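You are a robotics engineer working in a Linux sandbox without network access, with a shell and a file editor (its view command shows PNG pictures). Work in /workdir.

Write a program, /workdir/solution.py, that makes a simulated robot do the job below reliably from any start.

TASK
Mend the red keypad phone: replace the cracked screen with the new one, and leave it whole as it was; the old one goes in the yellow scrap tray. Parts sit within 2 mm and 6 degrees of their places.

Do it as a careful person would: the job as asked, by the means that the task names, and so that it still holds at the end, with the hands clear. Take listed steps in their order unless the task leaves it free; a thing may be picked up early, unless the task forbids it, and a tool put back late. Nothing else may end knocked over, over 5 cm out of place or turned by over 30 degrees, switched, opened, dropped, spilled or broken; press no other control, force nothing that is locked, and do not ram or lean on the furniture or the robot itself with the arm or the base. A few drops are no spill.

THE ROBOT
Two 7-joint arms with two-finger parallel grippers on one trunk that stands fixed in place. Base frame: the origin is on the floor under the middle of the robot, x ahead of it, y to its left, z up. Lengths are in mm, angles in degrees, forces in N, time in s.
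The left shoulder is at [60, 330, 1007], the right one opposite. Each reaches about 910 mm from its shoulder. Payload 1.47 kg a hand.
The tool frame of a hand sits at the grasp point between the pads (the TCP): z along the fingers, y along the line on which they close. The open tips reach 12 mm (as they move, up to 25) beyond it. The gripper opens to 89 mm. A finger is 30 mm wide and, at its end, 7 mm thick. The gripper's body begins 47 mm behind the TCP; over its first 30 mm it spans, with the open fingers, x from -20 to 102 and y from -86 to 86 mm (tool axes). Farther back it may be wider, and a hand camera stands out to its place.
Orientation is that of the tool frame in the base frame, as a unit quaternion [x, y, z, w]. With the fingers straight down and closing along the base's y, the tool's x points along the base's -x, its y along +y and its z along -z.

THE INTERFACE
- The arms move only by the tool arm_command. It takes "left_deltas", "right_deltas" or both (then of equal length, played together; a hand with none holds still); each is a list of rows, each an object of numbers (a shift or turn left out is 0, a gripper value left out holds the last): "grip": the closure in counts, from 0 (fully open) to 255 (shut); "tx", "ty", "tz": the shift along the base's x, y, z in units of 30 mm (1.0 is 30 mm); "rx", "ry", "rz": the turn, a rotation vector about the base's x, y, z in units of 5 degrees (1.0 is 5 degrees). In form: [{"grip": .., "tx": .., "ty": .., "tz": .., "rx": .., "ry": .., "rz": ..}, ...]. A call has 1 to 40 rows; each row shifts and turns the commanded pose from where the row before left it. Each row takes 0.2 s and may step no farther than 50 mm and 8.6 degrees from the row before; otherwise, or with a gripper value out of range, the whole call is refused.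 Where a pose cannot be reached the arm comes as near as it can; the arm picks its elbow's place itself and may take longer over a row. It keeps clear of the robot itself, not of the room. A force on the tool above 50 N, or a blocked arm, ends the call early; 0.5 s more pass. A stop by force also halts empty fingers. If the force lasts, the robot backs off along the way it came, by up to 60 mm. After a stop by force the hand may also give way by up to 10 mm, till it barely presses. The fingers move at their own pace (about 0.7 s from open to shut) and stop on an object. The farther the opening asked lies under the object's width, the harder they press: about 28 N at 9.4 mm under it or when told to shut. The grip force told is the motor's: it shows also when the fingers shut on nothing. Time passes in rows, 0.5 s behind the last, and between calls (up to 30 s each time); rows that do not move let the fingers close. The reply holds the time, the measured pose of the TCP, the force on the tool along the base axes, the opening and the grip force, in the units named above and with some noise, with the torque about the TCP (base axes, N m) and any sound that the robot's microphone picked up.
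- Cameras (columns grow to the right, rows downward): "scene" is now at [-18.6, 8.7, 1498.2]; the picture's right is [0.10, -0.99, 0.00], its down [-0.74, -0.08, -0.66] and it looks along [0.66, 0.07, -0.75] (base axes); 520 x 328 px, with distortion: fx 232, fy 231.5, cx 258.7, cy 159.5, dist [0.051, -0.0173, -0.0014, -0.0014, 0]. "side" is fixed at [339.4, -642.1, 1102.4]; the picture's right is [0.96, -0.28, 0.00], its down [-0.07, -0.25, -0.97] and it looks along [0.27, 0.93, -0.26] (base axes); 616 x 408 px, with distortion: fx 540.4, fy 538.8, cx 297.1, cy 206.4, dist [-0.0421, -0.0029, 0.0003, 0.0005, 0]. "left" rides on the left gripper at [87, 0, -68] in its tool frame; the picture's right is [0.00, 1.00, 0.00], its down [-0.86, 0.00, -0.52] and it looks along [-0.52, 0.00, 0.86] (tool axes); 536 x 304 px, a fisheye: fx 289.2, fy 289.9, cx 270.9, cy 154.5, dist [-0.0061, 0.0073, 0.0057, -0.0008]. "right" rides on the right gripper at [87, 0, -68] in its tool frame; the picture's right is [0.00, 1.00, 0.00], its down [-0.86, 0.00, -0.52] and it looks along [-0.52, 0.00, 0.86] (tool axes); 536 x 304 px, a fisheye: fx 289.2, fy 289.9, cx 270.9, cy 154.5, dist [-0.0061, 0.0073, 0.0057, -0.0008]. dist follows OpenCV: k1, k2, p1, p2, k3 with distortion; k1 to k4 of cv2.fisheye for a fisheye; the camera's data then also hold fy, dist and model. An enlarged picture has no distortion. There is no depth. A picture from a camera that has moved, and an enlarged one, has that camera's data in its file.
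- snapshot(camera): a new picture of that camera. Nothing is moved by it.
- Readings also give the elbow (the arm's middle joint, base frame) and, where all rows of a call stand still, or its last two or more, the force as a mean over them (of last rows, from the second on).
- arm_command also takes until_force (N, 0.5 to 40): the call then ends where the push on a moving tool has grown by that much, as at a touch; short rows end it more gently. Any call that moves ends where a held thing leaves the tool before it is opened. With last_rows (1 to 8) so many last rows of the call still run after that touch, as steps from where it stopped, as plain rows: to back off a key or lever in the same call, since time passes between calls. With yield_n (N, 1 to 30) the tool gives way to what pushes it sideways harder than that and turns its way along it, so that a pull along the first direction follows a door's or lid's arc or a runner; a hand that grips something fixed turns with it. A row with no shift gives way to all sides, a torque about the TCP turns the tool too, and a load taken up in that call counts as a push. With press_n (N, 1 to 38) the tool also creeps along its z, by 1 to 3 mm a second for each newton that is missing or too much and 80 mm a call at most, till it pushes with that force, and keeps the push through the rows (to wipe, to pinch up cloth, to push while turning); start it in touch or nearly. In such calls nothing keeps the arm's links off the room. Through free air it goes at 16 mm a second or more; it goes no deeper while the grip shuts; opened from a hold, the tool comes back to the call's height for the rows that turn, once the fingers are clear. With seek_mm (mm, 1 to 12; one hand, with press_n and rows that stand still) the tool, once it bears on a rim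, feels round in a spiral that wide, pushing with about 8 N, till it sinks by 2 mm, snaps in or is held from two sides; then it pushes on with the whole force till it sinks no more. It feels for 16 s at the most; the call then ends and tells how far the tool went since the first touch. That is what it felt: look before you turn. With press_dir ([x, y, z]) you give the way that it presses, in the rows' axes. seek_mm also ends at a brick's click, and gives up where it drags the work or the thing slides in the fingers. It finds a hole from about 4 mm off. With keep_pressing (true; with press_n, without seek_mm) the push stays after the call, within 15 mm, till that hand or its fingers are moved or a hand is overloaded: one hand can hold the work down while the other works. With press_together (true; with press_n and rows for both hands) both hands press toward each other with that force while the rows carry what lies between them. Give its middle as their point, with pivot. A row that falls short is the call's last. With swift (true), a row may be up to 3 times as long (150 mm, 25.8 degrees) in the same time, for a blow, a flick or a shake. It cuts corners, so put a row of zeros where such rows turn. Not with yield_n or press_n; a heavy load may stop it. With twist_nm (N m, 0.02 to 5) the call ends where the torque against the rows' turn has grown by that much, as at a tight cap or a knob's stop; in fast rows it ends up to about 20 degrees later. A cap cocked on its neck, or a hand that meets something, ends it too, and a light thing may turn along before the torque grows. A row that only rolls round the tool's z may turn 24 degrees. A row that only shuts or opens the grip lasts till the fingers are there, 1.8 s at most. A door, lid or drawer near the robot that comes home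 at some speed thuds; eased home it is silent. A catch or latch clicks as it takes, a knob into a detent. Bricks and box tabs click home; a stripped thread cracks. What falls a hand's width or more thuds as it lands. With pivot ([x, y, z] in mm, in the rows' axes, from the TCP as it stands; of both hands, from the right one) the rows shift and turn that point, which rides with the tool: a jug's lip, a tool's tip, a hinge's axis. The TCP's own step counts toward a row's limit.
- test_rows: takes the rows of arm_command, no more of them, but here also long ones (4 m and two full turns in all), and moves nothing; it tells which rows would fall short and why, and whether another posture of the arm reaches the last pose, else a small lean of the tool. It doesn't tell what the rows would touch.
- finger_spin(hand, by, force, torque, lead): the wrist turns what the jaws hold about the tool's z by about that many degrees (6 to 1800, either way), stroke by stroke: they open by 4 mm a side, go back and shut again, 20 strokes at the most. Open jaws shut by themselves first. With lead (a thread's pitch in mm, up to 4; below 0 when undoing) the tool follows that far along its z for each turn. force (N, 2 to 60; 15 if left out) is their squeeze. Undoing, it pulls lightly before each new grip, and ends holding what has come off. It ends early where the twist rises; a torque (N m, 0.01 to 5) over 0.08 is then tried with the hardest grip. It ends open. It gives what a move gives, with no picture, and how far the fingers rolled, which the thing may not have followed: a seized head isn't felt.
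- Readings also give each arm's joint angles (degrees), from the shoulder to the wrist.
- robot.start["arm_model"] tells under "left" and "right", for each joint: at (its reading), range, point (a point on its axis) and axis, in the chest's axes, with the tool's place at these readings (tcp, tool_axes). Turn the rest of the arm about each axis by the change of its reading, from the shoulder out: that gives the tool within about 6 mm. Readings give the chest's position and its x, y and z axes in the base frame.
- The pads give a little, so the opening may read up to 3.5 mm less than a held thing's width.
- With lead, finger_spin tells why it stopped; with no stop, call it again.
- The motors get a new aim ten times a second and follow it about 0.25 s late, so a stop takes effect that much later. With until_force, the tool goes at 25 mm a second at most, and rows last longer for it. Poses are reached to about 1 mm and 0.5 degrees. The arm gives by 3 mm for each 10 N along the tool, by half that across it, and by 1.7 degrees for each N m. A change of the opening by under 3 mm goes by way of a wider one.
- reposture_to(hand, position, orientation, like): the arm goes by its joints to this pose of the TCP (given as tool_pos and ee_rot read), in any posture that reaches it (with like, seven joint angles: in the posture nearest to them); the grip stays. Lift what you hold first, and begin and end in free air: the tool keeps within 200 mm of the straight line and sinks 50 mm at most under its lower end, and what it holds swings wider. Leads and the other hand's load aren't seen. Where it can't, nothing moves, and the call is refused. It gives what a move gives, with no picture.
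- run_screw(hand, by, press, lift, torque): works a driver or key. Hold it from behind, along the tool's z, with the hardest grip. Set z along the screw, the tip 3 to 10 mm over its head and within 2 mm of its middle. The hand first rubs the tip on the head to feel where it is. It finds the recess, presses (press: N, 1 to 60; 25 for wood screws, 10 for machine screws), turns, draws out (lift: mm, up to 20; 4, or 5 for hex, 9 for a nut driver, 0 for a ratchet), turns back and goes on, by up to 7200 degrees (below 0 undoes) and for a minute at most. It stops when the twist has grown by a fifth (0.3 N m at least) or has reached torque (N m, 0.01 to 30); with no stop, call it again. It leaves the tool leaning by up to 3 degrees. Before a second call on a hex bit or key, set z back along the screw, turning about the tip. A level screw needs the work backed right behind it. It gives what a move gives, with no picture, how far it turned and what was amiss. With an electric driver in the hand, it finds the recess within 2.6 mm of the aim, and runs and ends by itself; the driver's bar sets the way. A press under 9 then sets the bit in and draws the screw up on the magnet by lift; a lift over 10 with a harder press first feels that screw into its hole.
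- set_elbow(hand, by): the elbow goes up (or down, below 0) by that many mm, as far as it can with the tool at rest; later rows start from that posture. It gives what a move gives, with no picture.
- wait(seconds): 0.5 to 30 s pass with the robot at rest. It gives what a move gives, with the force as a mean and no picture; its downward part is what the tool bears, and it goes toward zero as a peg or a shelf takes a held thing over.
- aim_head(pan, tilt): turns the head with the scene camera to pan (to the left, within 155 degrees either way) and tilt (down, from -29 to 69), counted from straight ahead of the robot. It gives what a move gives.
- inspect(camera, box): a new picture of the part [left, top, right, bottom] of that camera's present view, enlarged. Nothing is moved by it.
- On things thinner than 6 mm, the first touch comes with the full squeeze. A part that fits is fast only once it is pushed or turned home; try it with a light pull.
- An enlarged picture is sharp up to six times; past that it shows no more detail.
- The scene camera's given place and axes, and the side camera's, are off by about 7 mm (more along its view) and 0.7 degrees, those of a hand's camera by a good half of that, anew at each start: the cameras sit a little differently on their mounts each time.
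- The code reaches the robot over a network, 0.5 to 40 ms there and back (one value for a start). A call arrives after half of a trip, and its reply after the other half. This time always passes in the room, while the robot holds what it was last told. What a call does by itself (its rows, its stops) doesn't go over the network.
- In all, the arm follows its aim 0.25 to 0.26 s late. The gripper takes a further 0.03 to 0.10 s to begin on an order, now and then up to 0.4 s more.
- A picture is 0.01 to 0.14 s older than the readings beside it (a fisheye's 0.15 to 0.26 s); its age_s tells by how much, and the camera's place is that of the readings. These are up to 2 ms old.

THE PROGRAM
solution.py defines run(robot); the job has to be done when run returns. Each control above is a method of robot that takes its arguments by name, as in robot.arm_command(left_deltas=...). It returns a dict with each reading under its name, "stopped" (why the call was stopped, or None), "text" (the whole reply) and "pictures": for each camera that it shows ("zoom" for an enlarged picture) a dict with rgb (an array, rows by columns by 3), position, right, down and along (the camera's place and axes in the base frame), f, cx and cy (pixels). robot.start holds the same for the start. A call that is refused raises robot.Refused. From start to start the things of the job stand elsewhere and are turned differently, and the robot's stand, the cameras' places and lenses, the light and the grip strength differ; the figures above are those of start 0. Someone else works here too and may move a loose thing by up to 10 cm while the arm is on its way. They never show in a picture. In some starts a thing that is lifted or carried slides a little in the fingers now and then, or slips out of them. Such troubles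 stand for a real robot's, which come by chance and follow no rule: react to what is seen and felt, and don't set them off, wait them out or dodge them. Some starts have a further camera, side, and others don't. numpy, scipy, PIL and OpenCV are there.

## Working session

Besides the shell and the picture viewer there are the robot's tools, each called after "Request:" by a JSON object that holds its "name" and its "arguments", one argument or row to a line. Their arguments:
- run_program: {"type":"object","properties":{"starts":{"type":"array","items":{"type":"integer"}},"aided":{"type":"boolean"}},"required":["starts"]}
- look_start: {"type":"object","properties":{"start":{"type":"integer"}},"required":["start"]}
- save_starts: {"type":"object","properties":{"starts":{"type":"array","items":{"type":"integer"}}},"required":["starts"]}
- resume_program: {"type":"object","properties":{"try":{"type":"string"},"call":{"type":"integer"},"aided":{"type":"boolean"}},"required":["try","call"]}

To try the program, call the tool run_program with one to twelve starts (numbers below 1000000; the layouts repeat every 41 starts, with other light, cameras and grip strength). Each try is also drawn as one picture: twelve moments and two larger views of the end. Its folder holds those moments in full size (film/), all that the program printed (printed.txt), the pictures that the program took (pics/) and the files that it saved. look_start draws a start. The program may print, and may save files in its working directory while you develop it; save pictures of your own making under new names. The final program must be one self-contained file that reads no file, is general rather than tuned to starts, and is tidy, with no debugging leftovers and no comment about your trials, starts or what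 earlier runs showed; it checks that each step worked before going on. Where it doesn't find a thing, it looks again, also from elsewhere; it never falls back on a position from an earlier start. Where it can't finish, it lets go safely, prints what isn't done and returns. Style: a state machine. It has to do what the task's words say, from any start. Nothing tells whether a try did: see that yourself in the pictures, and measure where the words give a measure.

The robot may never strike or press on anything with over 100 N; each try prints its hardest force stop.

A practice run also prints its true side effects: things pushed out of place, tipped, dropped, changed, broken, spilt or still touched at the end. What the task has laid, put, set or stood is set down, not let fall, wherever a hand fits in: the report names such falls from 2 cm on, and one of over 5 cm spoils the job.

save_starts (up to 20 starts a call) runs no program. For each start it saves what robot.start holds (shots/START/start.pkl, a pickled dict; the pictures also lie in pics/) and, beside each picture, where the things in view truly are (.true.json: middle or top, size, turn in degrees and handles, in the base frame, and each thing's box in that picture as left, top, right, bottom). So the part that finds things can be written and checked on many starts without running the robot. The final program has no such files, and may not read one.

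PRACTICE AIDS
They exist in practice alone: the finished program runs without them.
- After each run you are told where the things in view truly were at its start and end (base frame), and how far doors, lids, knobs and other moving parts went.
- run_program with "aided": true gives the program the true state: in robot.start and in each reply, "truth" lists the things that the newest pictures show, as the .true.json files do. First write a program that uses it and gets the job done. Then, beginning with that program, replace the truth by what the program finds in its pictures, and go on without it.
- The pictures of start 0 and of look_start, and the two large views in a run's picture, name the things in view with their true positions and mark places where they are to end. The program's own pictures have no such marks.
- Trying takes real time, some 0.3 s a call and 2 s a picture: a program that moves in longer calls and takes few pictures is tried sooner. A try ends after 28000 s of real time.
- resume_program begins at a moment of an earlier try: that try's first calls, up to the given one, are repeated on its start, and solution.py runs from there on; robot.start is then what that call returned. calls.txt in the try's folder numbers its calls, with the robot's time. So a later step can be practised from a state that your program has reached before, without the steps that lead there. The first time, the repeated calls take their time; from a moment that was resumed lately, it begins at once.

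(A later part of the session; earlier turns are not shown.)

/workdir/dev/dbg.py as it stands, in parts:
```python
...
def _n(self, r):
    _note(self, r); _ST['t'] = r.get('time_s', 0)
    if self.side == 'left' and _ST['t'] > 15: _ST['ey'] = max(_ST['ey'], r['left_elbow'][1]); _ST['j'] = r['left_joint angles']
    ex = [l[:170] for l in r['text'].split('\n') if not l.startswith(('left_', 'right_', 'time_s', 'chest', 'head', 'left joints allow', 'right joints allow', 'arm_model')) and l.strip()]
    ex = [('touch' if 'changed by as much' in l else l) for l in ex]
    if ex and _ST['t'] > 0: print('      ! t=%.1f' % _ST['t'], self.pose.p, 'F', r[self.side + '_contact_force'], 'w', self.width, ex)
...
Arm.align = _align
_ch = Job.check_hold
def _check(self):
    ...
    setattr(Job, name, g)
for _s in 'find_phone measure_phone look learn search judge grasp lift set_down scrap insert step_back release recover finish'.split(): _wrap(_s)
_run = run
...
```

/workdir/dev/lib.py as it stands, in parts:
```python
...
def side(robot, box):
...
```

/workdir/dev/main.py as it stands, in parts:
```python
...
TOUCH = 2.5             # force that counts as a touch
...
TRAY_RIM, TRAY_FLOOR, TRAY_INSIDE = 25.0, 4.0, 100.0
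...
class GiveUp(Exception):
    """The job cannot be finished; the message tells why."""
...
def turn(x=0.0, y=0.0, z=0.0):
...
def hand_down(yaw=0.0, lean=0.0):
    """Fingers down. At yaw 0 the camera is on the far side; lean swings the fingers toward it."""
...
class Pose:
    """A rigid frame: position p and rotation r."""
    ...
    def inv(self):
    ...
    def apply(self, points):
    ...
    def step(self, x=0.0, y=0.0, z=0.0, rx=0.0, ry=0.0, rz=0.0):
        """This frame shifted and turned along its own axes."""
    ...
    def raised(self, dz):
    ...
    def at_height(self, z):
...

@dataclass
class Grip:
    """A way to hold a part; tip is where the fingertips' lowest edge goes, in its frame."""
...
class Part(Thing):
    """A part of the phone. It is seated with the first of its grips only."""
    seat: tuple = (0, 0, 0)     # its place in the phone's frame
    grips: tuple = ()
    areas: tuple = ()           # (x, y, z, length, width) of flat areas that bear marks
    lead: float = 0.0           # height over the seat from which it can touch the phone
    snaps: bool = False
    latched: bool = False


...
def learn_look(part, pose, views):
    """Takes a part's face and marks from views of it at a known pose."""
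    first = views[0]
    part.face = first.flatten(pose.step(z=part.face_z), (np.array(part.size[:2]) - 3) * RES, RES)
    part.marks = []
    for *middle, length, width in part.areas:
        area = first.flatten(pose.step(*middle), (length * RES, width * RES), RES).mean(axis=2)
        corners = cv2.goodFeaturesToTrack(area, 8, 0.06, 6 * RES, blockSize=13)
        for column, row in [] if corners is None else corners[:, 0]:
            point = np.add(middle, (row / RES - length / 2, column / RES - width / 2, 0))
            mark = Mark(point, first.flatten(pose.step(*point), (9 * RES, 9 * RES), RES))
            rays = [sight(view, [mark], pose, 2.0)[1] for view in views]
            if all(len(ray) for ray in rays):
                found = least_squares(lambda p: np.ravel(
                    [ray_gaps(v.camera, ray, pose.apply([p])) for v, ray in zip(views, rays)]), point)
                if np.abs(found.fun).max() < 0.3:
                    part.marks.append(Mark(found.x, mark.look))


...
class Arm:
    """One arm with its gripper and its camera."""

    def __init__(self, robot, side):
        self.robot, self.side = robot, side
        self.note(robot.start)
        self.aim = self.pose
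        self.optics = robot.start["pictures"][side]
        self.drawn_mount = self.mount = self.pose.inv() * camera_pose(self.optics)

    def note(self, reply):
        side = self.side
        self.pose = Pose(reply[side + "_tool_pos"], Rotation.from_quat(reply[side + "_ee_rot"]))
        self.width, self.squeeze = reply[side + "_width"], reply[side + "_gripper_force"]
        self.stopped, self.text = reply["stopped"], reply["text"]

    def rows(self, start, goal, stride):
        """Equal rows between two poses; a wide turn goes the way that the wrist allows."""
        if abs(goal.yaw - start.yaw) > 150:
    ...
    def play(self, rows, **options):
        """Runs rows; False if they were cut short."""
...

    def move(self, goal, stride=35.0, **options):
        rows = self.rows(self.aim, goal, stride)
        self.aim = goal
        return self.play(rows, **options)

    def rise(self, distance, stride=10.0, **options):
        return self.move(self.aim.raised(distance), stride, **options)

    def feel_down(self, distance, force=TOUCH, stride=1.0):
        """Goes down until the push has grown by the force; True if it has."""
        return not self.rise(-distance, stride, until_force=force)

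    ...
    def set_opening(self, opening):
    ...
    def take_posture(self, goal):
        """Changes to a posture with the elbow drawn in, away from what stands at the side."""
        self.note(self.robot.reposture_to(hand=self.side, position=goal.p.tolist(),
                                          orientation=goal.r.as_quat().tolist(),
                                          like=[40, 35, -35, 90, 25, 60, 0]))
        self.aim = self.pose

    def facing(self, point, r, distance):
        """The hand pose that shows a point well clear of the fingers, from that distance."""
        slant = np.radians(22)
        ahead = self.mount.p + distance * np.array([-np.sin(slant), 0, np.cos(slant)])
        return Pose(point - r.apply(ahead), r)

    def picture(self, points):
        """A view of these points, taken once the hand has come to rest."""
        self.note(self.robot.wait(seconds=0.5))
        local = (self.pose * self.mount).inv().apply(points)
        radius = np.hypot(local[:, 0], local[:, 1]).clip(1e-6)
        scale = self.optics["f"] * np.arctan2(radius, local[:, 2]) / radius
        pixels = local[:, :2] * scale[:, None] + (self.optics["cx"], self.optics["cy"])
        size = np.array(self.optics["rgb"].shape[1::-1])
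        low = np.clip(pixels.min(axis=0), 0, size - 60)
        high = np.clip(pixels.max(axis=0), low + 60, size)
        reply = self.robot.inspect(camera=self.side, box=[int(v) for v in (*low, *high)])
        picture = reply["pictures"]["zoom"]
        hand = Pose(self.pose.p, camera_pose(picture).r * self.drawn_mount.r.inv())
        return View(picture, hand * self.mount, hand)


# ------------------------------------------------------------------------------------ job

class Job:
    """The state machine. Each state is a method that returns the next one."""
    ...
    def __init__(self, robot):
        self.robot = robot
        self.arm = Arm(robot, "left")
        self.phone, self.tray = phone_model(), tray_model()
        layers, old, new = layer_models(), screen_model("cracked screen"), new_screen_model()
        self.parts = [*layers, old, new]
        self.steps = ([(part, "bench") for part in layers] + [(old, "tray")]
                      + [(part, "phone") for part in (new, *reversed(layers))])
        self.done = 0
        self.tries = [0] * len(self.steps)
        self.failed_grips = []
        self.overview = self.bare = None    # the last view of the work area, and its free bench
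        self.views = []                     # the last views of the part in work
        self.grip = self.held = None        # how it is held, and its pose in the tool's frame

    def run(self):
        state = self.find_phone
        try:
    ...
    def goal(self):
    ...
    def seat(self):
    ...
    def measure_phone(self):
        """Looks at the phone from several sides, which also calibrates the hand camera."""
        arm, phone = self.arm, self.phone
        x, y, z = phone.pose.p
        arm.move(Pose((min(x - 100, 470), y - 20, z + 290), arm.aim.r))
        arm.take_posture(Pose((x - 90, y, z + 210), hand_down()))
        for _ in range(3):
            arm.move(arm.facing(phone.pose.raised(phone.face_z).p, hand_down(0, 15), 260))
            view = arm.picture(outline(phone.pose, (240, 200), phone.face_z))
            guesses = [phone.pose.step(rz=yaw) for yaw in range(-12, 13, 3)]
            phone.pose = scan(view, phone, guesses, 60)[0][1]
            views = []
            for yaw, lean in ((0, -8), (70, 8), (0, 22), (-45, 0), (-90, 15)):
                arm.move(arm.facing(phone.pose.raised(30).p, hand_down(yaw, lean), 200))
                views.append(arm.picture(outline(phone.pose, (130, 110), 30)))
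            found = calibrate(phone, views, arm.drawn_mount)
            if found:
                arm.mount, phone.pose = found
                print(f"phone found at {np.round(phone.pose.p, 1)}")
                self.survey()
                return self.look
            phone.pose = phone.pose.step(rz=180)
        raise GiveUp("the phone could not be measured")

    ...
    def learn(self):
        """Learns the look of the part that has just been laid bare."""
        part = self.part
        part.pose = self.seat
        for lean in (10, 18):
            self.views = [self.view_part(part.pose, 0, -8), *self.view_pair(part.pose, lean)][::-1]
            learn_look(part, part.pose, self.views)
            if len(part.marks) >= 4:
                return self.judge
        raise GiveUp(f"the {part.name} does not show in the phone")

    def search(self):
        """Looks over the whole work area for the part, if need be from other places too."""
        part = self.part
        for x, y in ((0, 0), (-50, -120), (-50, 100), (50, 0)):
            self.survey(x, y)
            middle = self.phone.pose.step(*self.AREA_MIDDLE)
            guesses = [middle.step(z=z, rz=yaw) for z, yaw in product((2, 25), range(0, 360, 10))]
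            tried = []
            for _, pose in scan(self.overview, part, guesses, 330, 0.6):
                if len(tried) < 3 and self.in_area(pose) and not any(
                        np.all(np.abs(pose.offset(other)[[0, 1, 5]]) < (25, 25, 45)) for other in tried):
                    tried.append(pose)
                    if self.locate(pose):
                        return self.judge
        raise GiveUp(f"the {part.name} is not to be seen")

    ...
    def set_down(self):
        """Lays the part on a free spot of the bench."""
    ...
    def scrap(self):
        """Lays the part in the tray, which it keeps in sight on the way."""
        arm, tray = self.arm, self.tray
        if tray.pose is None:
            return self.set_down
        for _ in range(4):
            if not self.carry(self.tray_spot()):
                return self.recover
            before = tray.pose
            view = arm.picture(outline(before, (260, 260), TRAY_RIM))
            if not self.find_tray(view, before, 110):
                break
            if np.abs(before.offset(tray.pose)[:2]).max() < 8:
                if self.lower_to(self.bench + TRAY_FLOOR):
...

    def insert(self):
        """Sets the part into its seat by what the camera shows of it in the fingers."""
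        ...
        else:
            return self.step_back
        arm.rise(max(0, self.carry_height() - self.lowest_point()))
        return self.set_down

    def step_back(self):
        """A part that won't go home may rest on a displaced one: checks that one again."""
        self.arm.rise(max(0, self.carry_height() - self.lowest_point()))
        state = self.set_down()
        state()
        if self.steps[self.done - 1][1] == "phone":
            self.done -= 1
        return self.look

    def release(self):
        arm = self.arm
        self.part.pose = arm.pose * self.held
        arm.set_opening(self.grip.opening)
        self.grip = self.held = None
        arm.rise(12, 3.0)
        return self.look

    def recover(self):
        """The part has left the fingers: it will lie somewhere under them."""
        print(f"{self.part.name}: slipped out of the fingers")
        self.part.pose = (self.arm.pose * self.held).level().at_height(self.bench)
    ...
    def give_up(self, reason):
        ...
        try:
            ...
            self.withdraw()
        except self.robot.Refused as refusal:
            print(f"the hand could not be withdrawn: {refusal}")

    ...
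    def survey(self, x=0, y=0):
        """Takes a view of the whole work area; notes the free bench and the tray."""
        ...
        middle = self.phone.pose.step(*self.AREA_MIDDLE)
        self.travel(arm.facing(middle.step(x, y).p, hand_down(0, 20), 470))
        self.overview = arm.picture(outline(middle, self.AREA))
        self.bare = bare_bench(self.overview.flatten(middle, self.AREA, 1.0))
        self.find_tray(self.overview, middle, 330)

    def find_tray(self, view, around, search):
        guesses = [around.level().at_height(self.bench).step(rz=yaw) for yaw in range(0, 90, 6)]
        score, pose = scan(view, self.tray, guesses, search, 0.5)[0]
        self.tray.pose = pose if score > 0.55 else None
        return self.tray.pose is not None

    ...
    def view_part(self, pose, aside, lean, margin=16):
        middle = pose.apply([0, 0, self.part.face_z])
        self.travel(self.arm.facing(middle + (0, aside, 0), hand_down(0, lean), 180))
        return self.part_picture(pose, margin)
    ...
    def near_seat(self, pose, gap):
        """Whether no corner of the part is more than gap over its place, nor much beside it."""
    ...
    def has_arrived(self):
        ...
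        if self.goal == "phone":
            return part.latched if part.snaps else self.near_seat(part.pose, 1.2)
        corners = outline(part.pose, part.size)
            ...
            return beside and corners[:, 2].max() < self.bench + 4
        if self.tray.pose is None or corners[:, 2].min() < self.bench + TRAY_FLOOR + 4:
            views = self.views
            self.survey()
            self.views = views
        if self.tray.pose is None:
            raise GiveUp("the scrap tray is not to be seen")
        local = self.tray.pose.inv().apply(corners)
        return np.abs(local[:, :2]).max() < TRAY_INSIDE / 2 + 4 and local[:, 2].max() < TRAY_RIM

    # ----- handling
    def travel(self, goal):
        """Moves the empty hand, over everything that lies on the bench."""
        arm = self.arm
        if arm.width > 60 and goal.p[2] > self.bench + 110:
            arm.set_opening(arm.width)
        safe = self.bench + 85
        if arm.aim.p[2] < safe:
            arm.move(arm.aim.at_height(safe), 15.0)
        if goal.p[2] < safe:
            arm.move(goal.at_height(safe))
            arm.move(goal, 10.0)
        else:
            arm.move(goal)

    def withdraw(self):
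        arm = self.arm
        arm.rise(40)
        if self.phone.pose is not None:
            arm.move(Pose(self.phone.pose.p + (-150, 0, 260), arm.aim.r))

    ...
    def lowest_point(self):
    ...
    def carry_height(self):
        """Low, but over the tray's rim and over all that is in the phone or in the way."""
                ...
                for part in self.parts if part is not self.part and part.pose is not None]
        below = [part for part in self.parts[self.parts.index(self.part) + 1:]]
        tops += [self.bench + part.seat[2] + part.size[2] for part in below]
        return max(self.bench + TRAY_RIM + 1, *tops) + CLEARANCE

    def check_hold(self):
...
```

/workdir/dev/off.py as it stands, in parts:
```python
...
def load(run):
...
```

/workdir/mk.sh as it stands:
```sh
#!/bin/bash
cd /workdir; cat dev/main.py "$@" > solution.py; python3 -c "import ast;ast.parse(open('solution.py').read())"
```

```bash
cd /workdir; cp dev/main.py dev/main_v1.py; python3 - <<'E'
s=open('dev/main.py').read()
def rep(a,b,n=1):
    global s
    assert s.count(a)==n,(s.count(a),a)
    s=s.replace(a,b)
rep("if np.abs(found.fun).max() < 0.3:","if np.abs(found.fun).max() < 0.5:")
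rep('''    """One arm with its gripper and its camera."""

    def __init__(self, robot, side):
        self.robot, self.side = robot, side
        self.note(robot.start)
''','''    """One arm with its gripper and its camera."""

    UPPER_ARM, FOREARM, HAND, WRIST_OFFSET = 297.7, 351.2, 246.8, 76.0

    def __init__(self, robot, side):
        self.robot, self.side = robot, side
        self.shoulder = np.add(robot.start["chest position"],
                               robot.start["arm_model"][side]["point"][0])
        self.note(robot.start)
''')
rep('''        self.stopped, self.text = reply["stopped"], reply["text"]
''','''        self.joints = reply[side + "_joint angles"]
        self.stopped, self.text = reply["stopped"], reply["text"]
''')
rep('''    def move(self, goal, stride=35.0, **options):
        rows = self.rows(self.aim, goal, stride)
        self.aim = goal
        return self.play(rows, **options)
''','''    def move(self, goal, stride=35.0, **options):
        """Goes straight to a pose; False if stopped. A link that brushes something is drawn in."""
        for _ in range(2):
            rows = self.rows(self.aim, goal, stride)
            self.aim = goal
            arrived = self.play(rows, **options)
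            if "leant on" not in self.text:
                return arrived
            self.take_posture(self.pose.raised(40))
        raise GiveUp("something is in the arm's way")
''')
rep('''        """Changes to a posture with the elbow drawn in, away from what stands at the side."""
        self.note(self.robot.reposture_to(hand=self.side, position=goal.p.tolist(),
                                          orientation=goal.r.as_quat().tolist(),
                                          like=[40, 35, -35, 90, 25, 60, 0]))
        self.aim = self.pose

    def facing(self, point, r, distance):
        """The hand pose that shows a point well clear of the fingers, from that distance."""
        slant = np.radians(22)
        ahead = self.mount.p + distance * np.array([-np.sin(slant), 0, np.cos(slant)])
        return Pose(point - r.apply(ahead), r)
''','''        """Changes to a posture with the elbow drawn in, away from what stands at the side."""
        x, y, _ = goal.p - self.shoulder
        bearing = float(np.degrees(np.arctan2(-y, x)))
        self.note(self.robot.reposture_to(
            hand=self.side, position=goal.p.tolist(), orientation=goal.r.as_quat().tolist(),
            like=[bearing + 20, 30, -24, 100, 12, 50, bearing + goal.yaw]))
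        self.aim = self.pose

    @property
    def elbow_strays(self):
        return not -48 < self.joints[2] < 0

    def at_ease(self, goal):
        """Whether the pose is in reach and keeps the elbow ahead of the shoulder."""
        x, y, up = goal.apply([0, 0, -self.HAND]) - self.shoulder
        out = np.hypot(x, y) - self.WRIST_OFFSET
        span = np.hypot(out, up)
        cosine = (self.UPPER_ARM ** 2 + span ** 2 - self.FOREARM ** 2) / (2 * self.UPPER_ARM * span)
        return cosine < 0.96 and np.degrees(np.arctan2(up, out) + np.arccos(max(cosine, -1))) < 76

    def facing(self, point, distance, yaw=0.0, lean=0.0):
        """A hand pose that shows a point well clear of the fingers, from that distance.

        It is tipped forward or back as far as the arm needs to be at ease.
        """
        slant = np.radians(22)
        ahead = self.mount.p + distance * np.array([-np.sin(slant), 0, np.cos(slant)])
        turns = [turn(y=tip) * hand_down(yaw, lean) for tip in sorted(range(-30, 23, 2), key=abs)]
        poses = [Pose(point - r.apply(ahead), r) for r in turns]
        return next(filter(self.at_ease, poses), poses[22 if point[0] < 600 else 0])
''')
rep('''        arm.take_posture(Pose((x - 90, y, z + 210), hand_down()))
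        for _ in range(3):
            arm.move(arm.facing(phone.pose.raised(phone.face_z).p, hand_down(0, 15), 260))
''','''        arm.take_posture(arm.facing(phone.pose.p, 300, lean=10))
        for _ in range(3):
            self.travel(arm.facing(phone.pose.raised(phone.face_z).p, 280, lean=10))
''')
rep('''            for yaw, lean in ((0, -8), (70, 8), (0, 22), (-45, 0), (-90, 15)):
                arm.move(arm.facing(phone.pose.raised(30).p, hand_down(yaw, lean), 200))
''','''            for aside, yaw, lean in ((0, 60, 8), (0, 0, -12), (0, -90, 15), (0, -45, 0),
                                     (-60, 0, 16), (60, 0, 16)):
                self.travel(arm.facing(phone.pose.p + (0, aside, 30), 200, yaw, lean))
''')
rep('''        for lean in (10, 18):
            self.views''','''        for lean in (10, 18, 2):
            self.views''')
rep('''        self.grip = self.held = None        # how it is held, and its pose in the tool's frame
''','''        self.grip = self.held = None        # how it is held, and its pose in the tool's frame
        self.hold_known = False             # whether the camera has confirmed that pose
        self.doubt_last_step = False
''')
rep('''            if not self.find_tray(view, before, 110):''','''            if not self.find_tray(view, before, 110, 0.35):''')
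rep('''        else:
            return self.step_back
        arm.rise(max(0, self.carry_height() - self.lowest_point()))
        return self.set_down

    def step_back(self):
        """A part that won't go home may rest on a displaced one: checks that one again."""
        self.arm.rise(max(0, self.carry_height() - self.lowest_point()))
        state = self.set_down()
        state()
        if self.steps[self.done - 1][1] == "phone":
            self.done -= 1
        return self.look

    def release(self):
        arm = self.arm
''','''        else:
            self.doubt_last_step = self.steps[self.done - 1][1] == "phone"
        arm.rise(max(0, self.carry_height() - self.lowest_point()))
        return self.set_down

    def release(self):
        """Opens the fingers. If the part would not go home, the one under it is checked next."""
        arm = self.arm
''')
rep('''        arm.rise(12, 3.0)
        return self.look
''','''        arm.rise(12, 3.0)
        if self.doubt_last_step:
            self.doubt_last_step = False
            self.done -= 1
        return self.look
''')
rep('''        except self.robot.Refused as refusal:
            print(f"the hand could not be withdrawn: {refusal}")''','''        except (GiveUp, self.robot.Refused) as obstacle:
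            print(f"the hand could not be withdrawn: {obstacle}")''')
rep('''        self.travel(arm.facing(middle.step(x, y).p, hand_down(0, 20), 470))''','''        self.travel(arm.facing(middle.step(x, y).p, 470, lean=16))''')
rep('''        self.find_tray(self.overview, middle, 330)

    def find_tray(self, view, around, search):''','''        self.find_tray(self.overview, middle, 330, 0.5)

    def find_tray(self, view, around, search, least_score):''')
rep("pose if score > 0.55 else None","pose if score > least_score else None")
rep("self.arm.facing(middle + (0, aside, 0), hand_down(0, lean), 180))","self.arm.facing(middle + (0, aside, 0), 180, lean=lean))")
rep('''            return part.latched if part.snaps else self.near_seat(part.pose, 1.2)''','''            return (part.latched and self.near_seat(part.pose, 3.0) if part.snaps
                    else self.near_seat(part.pose, 1.2))''')
rep('''        if self.tray.pose is None or corners[:, 2].min() < self.bench + TRAY_FLOOR + 4:
            views = self.views
            self.survey()
            self.views = views
        if self.tray.pose is None:
            raise GiveUp("the scrap tray is not to be seen")
        local = self.tray.pose.inv().apply(corners)
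        return np.abs(local[:, :2]).max() < TRAY_INSIDE / 2 + 4 and local[:, 2].max() < TRAY_RIM
''','''        for shift in self.SURVEY_SHIFTS:
            self.survey(*shift)
            if self.tray.pose is not None:
                local = np.abs(self.tray.pose.inv().apply(corners)).max(axis=0)
                return np.all(local < (TRAY_INSIDE / 2 + 4, TRAY_INSIDE / 2 + 4, TRAY_RIM))
        raise GiveUp("the scrap tray is not to be seen")
''')
rep('''        for x, y in ((0, 0), (-50, -120), (-50, 100), (50, 0)):
            self.survey(x, y)''','''        for shift in self.SURVEY_SHIFTS:
            self.survey(*shift)''')
rep('''in the phone's frame

    def __init__(self, robot):
        self.robot = robot
        self.arm''','''in the phone's frame
    SURVEY_SHIFTS = ((0, 0), (-30, -120), (-30, 80), (60, 0))

    def __init__(self, robot):
        self.robot = robot
        self.arm''')
rep('''        if arm.width > 60 and goal.p[2] > self.bench + 110:
            arm.set_opening(arm.width)
        safe = self.bench + 85
        if arm.aim.p[2] < safe:
            arm.move(arm.aim.at_height(safe), 15.0)
        if goal.p[2] < safe:
            arm.move(goal.at_height(safe))
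            arm.move(goal, 10.0)
        else:
            arm.move(goal)
''','''        safe = self.bench + 85
        if arm.aim.p[2] < safe - 1:
            arm.move(arm.aim.at_height(safe), 15.0)
        over = goal.at_height(max(goal.p[2], safe))
        arm.move(over)
        if arm.elbow_strays:
            arm.move(goal.at_height(max(goal.p[2], safe + 35)))
            arm.take_posture(arm.aim)
            arm.move(over)
        if goal.p[2] < safe:
            arm.move(goal, 10.0)
''')
rep('''            arm.move(Pose(self.phone.pose.p + (-150, 0, 260), arm.aim.r))''','''            self.travel(arm.facing(self.phone.pose.p, 400, lean=10))''')
rep('''        below = [part for part in self.parts[self.parts.index(self.part) + 1:]]
        tops += [self.bench + part.seat[2] + part.size[2] for part in below]
''','''        tops += [self.bench + part.seat[2] + part.size[2]
                 for part in self.parts[self.parts.index(self.part) + 1:]]
''')
rep('''@dataclass
class Thing:''','''@dataclass(eq=False)
class Thing:''')
rep('''@dataclass
class Part(Thing):''','''@dataclass(eq=False)
class Part(Thing):''')
open('dev/main.py','w').write(s)
d=open('dev/dbg.py').read()
d=d.replace(" insert step_back release"," insert release")
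d=d.replace("'left joints allow', ","'left joints allow', 'hardest press', 'stops so far', ")
d=d.replace("_ch = Job.check_hold","""_tp = Arm.take_posture
def _take(self, goal):
    j = self.joints; _tp(self, goal); print('    posture', j, '->', self.joints)
Arm.take_posture = _take
_fd = Arm.feel_down
def _feel(self, distance, force=TOUCH, stride=1.0):
    z = self.pose.p[2]; r = _fd(self, distance, force, stride); print('    feel %.1f F%.1f went %.1f' % (distance, force, z - self.pose.p[2]), r); return r
Arm.feel_down = _feel
_ch = Job.check_hold""")
open('dev/dbg.py','w').write(d)
E
python3 - <<'E'
import sys,pickle,json,glob; sys.path.insert(0,'/workdir/dev')
from off import *
s=pickle.load(open('/workdir/shots/0/start.pkl','rb')); print([k for k in s])
class R: start=s
a=Arm(R,'left'); print(a.shoulder)
for st in range(20):
    T=[t for f in glob.glob('/workdir/shots/%d/pics/*.true.json'%st) for t in json.load(open(f))['things']]
    d={t['name']:t for t in T if 'centre' in t}
    print(st,d['red front shell']['centre'][:2],'tray',d['yellow scrap tray']['centre'][:2],d['yellow scrap tray']['yaw'],'new',d.get('new screen',{}).get('centre'),d.get('new screen',{}).get('yaw'),d.get('new screen',{}).get('tilt'))
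for p in ((550,160),(550,260),(750,160),(750,260)):
    for nm,pt,dist,yaw,lean in (('surv',(p[0]-95,p[1],740),470,0,16),('v',(*p,770),180,0,10),('v-8',(*p,770),180,0,-8),('c',(*p,770),200,-90,15),('c',(*p,770),200,60,8),('park',(p[0]-150,p[1]+120,745),180,0,10)):
        g=a.facing(np.array(pt,float),dist,yaw,lean); print(p,nm,g.p,np.degrees((g.r*hand_down(yaw,0).inv()).as_rotvec()),a.at_ease(g))
E
```

```text
['stopped', 'text', 'time_s', 'left_tool_pos', 'left_ee_rot', 'left_contact_force', 'left_wrist_torque', 'left_width', 'left_gripper_force', 'left_joint angles', 'left_elbow', 'right_tool_pos', 'right_ee_rot', 'right_contact_force', 'right_wrist_torque', 'right_width', 'right_gripper_force', 'right_joint angles', 'right_elbow', 'chest position', 'chest axes', 'head pan, tilt', 'pictures', 'arm_model']
[  60.1  330.  1007.1]
0 [700.0, 160.0] tray [681.0, 33.0] 88.0 new [560.0, -54.0, 749.0] -73.0 17Traceback (most recent call last):
  File "<stdin>", line 9, in <module>
KeyError: 'yellow scrap tray'
```

```bash
cd /workdir; python3 - <<'E'
import sys,pickle,json,glob; sys.path.insert(0,'/workdir/dev')
from off import *
s=pickle.load(open('/workdir/shots/0/start.pkl','rb'))
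class R: start=s
a=Arm(R,'left')
for st in range(20):
    T=[t for f in glob.glob('/workdir/shots/%d/pics/*.true.json'%st) for t in json.load(open(f))['things']]
    d={t['name']:t for t in T if 'centre' in t}
    g=lambda n:[d.get(n,{}).get(k) for k in ('centre','yaw','tilt')]
    print(st,g('red front shell'),'tray',g('yellow scrap tray'),'new',g('new screen'))
for p in ((550,160),(550,260),(750,160),(750,260)):
    for nm,pt,dist,yaw,lean in (('surv',(p[0]-95,p[1],740),470,0,16),('v',(*p,770),180,0,10),('v-8',(*p,770),180,0,-8),('c',(*p,770),200,-90,15),('c',(*p,770),200,60,8),('park',(p[0]-150,p[1]+120,745),180,0,10)):
        g=a.facing(np.array(pt,float),dist,yaw,lean); print(p,nm,g.p,np.degrees((g.r*hand_down(yaw,0).inv()).as_rotvec()),a.at_ease(g))
E
```

```text
0 [[700.0, 160.0, 760.0], -90.0, 0] tray [[681.0, 33.0, 752.0], 88.0, 0] new [[560.0, -54.0, 749.0], -73.0, 17]
1 [[700.0, 160.0, 760.0], -90.0, 0] tray [None, None, None] new [[520.0, 83.0, 742.0], -126.0, 0]
2 [[600.0, 260.0, 760.0], -90.0, 0] tray [[620.0, 95.0, 752.0], -90.0, 0] new [[439.0, 136.0, 749.0], -97.0, 16]
3 [[700.0, 260.0, 760.0], -90.0, 0] tray [[699.0, 103.0, 752.0], -173.0, 0] new [[561.0, 122.0, 751.0], -97.0, 0]
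4 [None, None, None] tray [[719.0, 31.0, 752.0], -54.0, 0] new [[578.0, -51.0, 749.0], -91.0, 23]
5 [[550.0, 160.0, 760.0], -90.0, 0] tray [[557.0, 18.0, 752.0], -164.0, 0] new [[391.0, 103.0, 742.0], -98.0, 0]
6 [[700.0, 210.0, 760.0], -90.0, 0] tray [[720.0, 45.0, 752.0], -90.0, 0] new [[612.0, 94.0, 742.0], -100.0, 0]
7 [[700.0, 160.0, 760.0], -90.0, 0] tray [[720.0, -5.0, 752.0], -90.0, 0] new [[535.0, -19.0, 748.0], -91.0, 14]
8 [[700.0, 210.0, 760.0], -90.0, 0] tray [[720.0, 45.0, 752.0], -90.0, 0] new [[520.0, 178.0, 742.0], -118.0, 0]
9 [[600.0, 160.0, 760.0], -90.0, 0] tray [[620.0, -5.0, 752.0], -90.0, 0] new [[433.0, 145.0, 742.0], -87.0, 0]
10 [[650.0, 210.0, 760.0], -90.0, 0] tray [[612.0, 31.0, 752.0], 91.0, 0] new [[531.0, 169.0, 742.0], -104.0, 0]
11 [[700.0, 210.0, 760.0], -90.0, 0] tray [None, None, None] new [[579.0, 150.0, 742.0], -56.0, 0]
12 [[750.0, 260.0, 760.0], -90.0, 0] tray [[739.0, 151.0, 752.0], 91.0, 0] new [[676.0, 29.0, 742.0], -91.0, 0]
13 [[550.0, 160.0, 760.0], -90.0, 0] tray [[543.0, 33.0, 752.0], -158.0, 0] new [[415.0, 112.0, 742.0], -93.0, 0]
14 [[650.0, 160.0, 760.0], -90.0, 0] tray [[614.0, 28.0, 752.0], -1.0, 0] new [[494.0, 115.0, 742.0], -72.0, 0]
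15 [[600.0, 260.0, 760.0], -90.0, 0] tray [[571.0, 123.0, 752.0], 93.0, 0] new [[438.0, 223.0, 742.0], -85.0, 0]
16 [[650.0, 160.0, 760.0], -90.0, 0] tray [[656.0, 42.0, 752.0], 83.0, 0] new [[503.0, 33.0, 751.0], -122.0, 0]
17 [[700.0, 160.0, 760.0], -90.0, 0] tray [[720.0, -5.0, 752.0], -90.0, 0] new [[620.0, -57.0, 742.0], -95.0, 0]
18 [[700.0, 160.0, 760.0], -90.0, 0] tray [[720.0, -5.0, 752.0], -90.0, 0] new [[553.0, 102.0, 742.0], -64.0, 0]
19 [[600.0, 160.0, 760.0], -90.0, 0] tray [[568.0, 27.0, 752.0], -179.0, 0] new [[446.0, 127.0, 742.0], -78.0, 0]
(550, 160) surv [ 543.27  161.4  1107.88] [ 0. -0. -0.] True
(550, 160) v [516.05 161.4  865.19] [ 0. -8. -0.] True
(550, 160) v-8 [543.6  161.4  870.86] [0. 8. 0.] True
(550, 160) c [551.4  202.86 880.2 ] [-15.  -0.   0.] True
(550, 160) c [534.23 135.49 884.6 ] [ 6.93 -4.    0.  ] True
(550, 160) park [400.66 281.4  846.07] [-0. 12.  0.] False
(550, 260) surv [ 556.05  261.4  1104.57] [ 0.  2. -0.] True
(550, 260) v [522.77 261.4  867.33] [ 0. -4. -0.] True
(550, 260) v-8 [543.6  261.4  870.86] [0. 8. 0.] True
(550, 260) c [551.4  302.86 880.2 ] [-15.  -0.   0.] True
(550, 260) c [534.23 235.49 884.6 ] [ 6.93 -4.    0.  ] True
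(550, 260) park [400.66 381.4  846.07] [-0. 12.  0.] False
(750, 160) surv [ 638.45  161.4  1117.95] [  0. -16.   0.] True
(750, 160) v [712.75 161.4  863.95] [  0. -10.   0.] True
(750, 160) v-8 [729.63 161.4  868.99] [0. 0. 0.] True
(750, 160) c [747.55 202.86 880.18] [-15.    -1.99  -0.26] True
(750, 160) c [730.24 135.49 883.98] [ 6.93 -6.    0.12] True
(750, 160) park [562.75 281.4  838.95] [  0. -10.   0.] True
(750, 260) surv [ 638.45  261.4  1117.95] [  0. -16.   0.] True
(750, 260) v [712.75 261.4  863.95] [  0. -10.   0.] True
(750, 260) v-8 [733.1  261.4  869.64] [0. 2. 0.] True
(750, 260) c [751.4  302.86 880.2 ] [-15.  -0.   0.] True
(750, 260) c [734.23 235.49 884.6 ] [ 6.93 -4.    0.  ] True
(750, 260) park [562.75 381.4  838.95] [  0. -10.   0.] True
```

```bash
cd /workdir; python3 - <<'E'
s=open('dev/main.py').read()
def rep(a,b,n=1):
    global s
    assert s.count(a)==n,(s.count(a),a)
    s=s.replace(a,b)
rep('''    def at_ease(self, goal):
        """Whether the pose is in reach and keeps the elbow ahead of the shoulder."""''','''    def strain(self, goal):
        """Zero if the pose is well in reach and keeps the elbow ahead of the shoulder."""''')
rep('''        return cosine < 0.96 and np.degrees(np.arctan2(up, out) + np.arccos(max(cosine, -1))) < 76
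''','''        elevation = np.degrees(np.arctan2(up, out) + np.arccos(np.clip(cosine, -1, 1)))
        return max(0, span - (self.UPPER_ARM + self.FOREARM - 20), elevation - 76)
''')
rep('''        poses = [Pose(point - r.apply(ahead), r) for r in turns]
        return next(filter(self.at_ease, poses), poses[22 if point[0] < 600 else 0])
''','''        return min((Pose(point - r.apply(ahead), r) for r in turns), key=self.strain)
''')
rep("It is tipped forward or back as far as the arm needs to be at ease.","It is tipped forward or back as far as it takes to ease the strain.")
open('dev/main.py','w').write(s)
E
./mk.sh dev/dbg.py
```

```text
(no output)
```

Request:
{"name": "run_program", "arguments": {
  "starts": [0],
  "aided": true
}}

```text
start 0: the program ran to its end; ended at 973 s after 875 calls; force stops 0; side effects: none; picture: runs/022_start0/film.png
truly, at the start (base frame, mm): new screen middle [560.0, -54.0, 749.0], turned -73.0 degrees; red front shell middle [700.0, 160.0, 760.0], turned -90.0 degrees; red battery cover middle [700.0, 160.0, 768.0], turned -90.0 degrees; yellow scrap tray top [681.0, 33.0, 744.0], turned 88.0 degrees; kitchen scale middle [600.0, -250.0, 787.0], turned -90.0 degrees; kitchen scale tare button middle [514.0, -305.0, 797.0], slid to -0.0 (shut 0.0, open 2.0); yellow scrap tray middle [681.0, 33.0, 752.0], turned 88.0 degrees
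truly, at the end (base frame, mm): new screen middle [722.0, 160.0, 759.0], turned -90.0 degrees; small white battery middle [515.0, 229.0, 743.0], turned -90.0 degrees; red front shell middle [700.0, 160.0, 760.0], turned -90.0 degrees; black inner frame middle [700.0, 160.0, 765.0], turned -90.0 degrees; red battery cover middle [687.0, 269.0, 749.0], turned -90.0 degrees; cracked screen middle [680.0, 31.0, 746.0], turned -90.0 degrees; yellow scrap tray top [681.0, 33.0, 744.0], turned 88.0 degrees; yellow scrap tray middle [681.0, 33.0, 752.0], turned 88.0 degrees; kitchen scale tare button middle [514.0, -305.0, 797.0], slid to -0.0 (shut 0.0, open 2.0); phone leaflet middle [985.0, 157.0, 873.0], turned -80.0 degrees; kitchen scale middle [600.0, -250.0, 787.0], turned -90.0 degrees; second left small parts cabinet drawer middle [804.0, -230.0, 953.0], slid to 0.0 (shut 0.0, open 125.0); third left small parts cabinet drawer middle [804.0, -230.0, 880.0], slid to 0.0 (shut 0.0, open 125.0); second second small parts cabinet drawer middle [901.0, -230.0, 953.0], slid to 0.0 (shut 0.0, open 125.0)
truly, parts that move: kitchen scale tare button slides from 0 (shut) to 2 (open) mm: -0 at the start, -0 to -0 on the way, -0 at the end; top left drawer slides from 0 (shut) to 280 (open) mm: 0 at the start, 0 to 0 on the way, 0 at the end; lower left drawer slides from 0 (shut) to 280 (open) mm: 0 at the start, 0 to 0 on the way, 0 at the end; second left small parts cabinet drawer slides from 0 (shut) to 125 (open) mm: 0 at the start, 0 to 0 on the way, 0 at the end; third left small parts cabinet drawer slides from 0 (shut) to 125 (open) mm: 0 at the start, 0 to 0 on the way, 0 at the end; second second small parts cabinet drawer slides from 0 (shut) to 125 (open) mm: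 0 at the start, 0 to 0 on the way, 0 at the end
 locate 1 [154] [515.26 229.23 739.75] r[-0.02  0.03 -0.46] d [-0.02 -0.02  0.07 -0.02  0.03 -0.07]
    fit locate 2 [154, 155] [515.32 229.24 739.87] r[ 0.05  0.03 -0.47] d [ 0.07  0.01  0.13  0.07 -0.   -0.01]
== judge t=924 elbow_y<=311 [22.7, 6.0, -0.4, 133.4, -3.6, 35.6, 25.3]
    pose [515.32 229.24 739.87] r[ 0.05  0.03 -0.47] seat [-170.82   68.91  -29.15    0.05    0.03   -0.33]
== grasp t=924 elbow_y<=-1000000000 [22.7, 6.0, -0.4, 133.4, -3.6, 35.6, 25.3]
    posture [8.1, 8.0, 4.4, 126.2, -1.3, 46.1, -76.6] -> [7.9, 7.7, 4.5, 126.5, -0.7, 45.9, -77.6]
    fit grasp 3 [154, 155, 156] [515.12 229.32 739.49] r[ 0.2   0.14 -0.44] d [-0.21  0.07 -0.38  0.15  0.11  0.04]
    aligned [-0.3  -0.1  -0.55  0.14  0.36 -0.03]
    fit grasp 1 [157] [515.01 229.14 739.84] r[ 0.05 -0.   -0.42] d [-0.1  -0.18  0.35 -0.15 -0.14  0.01]
== lift t=944 elbow_y<=316 [11.1, 19.7, 1.5, 129.4, -1.5, 31.1, -76.6]
    fit check_hold 1 [158] [515.48 229.54 782.49] r[ 0.03  0.18 -0.64] d [-0.13  0.14  0.65 -0.43 -0.06 -0.23]
    hold [ 0.32 -0.15  0.65 -0.06 -0.43 -0.23] w 52.2 gf 25.2 seat [-170.67   69.2    13.47    0.03    0.18   -0.5 ]
== set_down t=949 elbow_y<=307 [10.7, 14.0, 1.8, 128.5, -1.3, 37.6, -76.9]
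    fit check_hold 1 [159] [515.48 229.42 782.52] r[ 0.02  0.08 -0.22] d [ 0.   -0.01  0.03 -0.01 -0.08 -0.09]
    hold [ 0.31 -0.19  0.68 -0.14 -0.44 -0.32] w 52.2 gf 25.3 seat [-170.66   69.08   13.5     0.02    0.08   -0.07]
    feel 37.4 F3.5 went 37.5 False
      ! t=956.5 [515.1 228.4 763.4] F [0.5, -0.5, 0.0] w 52.2 ['touch']
    feel 7.8 F2.5 went 5.4 True
== release t=956 elbow_y<=306 [10.8, 19.9, 1.8, 129.2, -1.8, 31.2, -75.9]
== look t=959 elbow_y<=304 [10.7, 18.1, 1.9, 129.2, -1.7, 33.0, -76.0]
    scan locate battery 0.90 [516.03 229.5  742.02] r[ 0.    0.   -0.24]
    scan locate battery 0.95 [516.   229.44 742.02] r[ 0.    0.   -0.24]
    fit locate 1 [160] [515.29 229.23 739.99] r[-0.    0.03 -0.29] d [-0.71 -0.21 -2.03 -0.    0.03 -0.05]
    posture [21.8, 3.5, 0.2, 133.4, -3.7, 37.5, 24.8] -> [21.9, 3.8, 0.2, 133.2, -3.7, 37.5, 25.0]
    fit locate 2 [160, 161] [515.14 229.2  739.5 ] r[ 0.08  0.3  -0.29] d [-0.14 -0.03 -0.49  0.08  0.26 -0.  ]
== judge t=969 elbow_y<=312 [21.8, 5.3, 0.2, 134.1, -4.0, 35.0, 25.2]
    pose [515.14 229.2  739.5 ] r[ 0.08  0.3  -0.29] seat [-171.     68.86  -29.53    0.08    0.3    -0.15]
giving up: the battery could not be brought to the phone
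not done: battery to the phone
not done: cover to the phone
END 973.2 162
```

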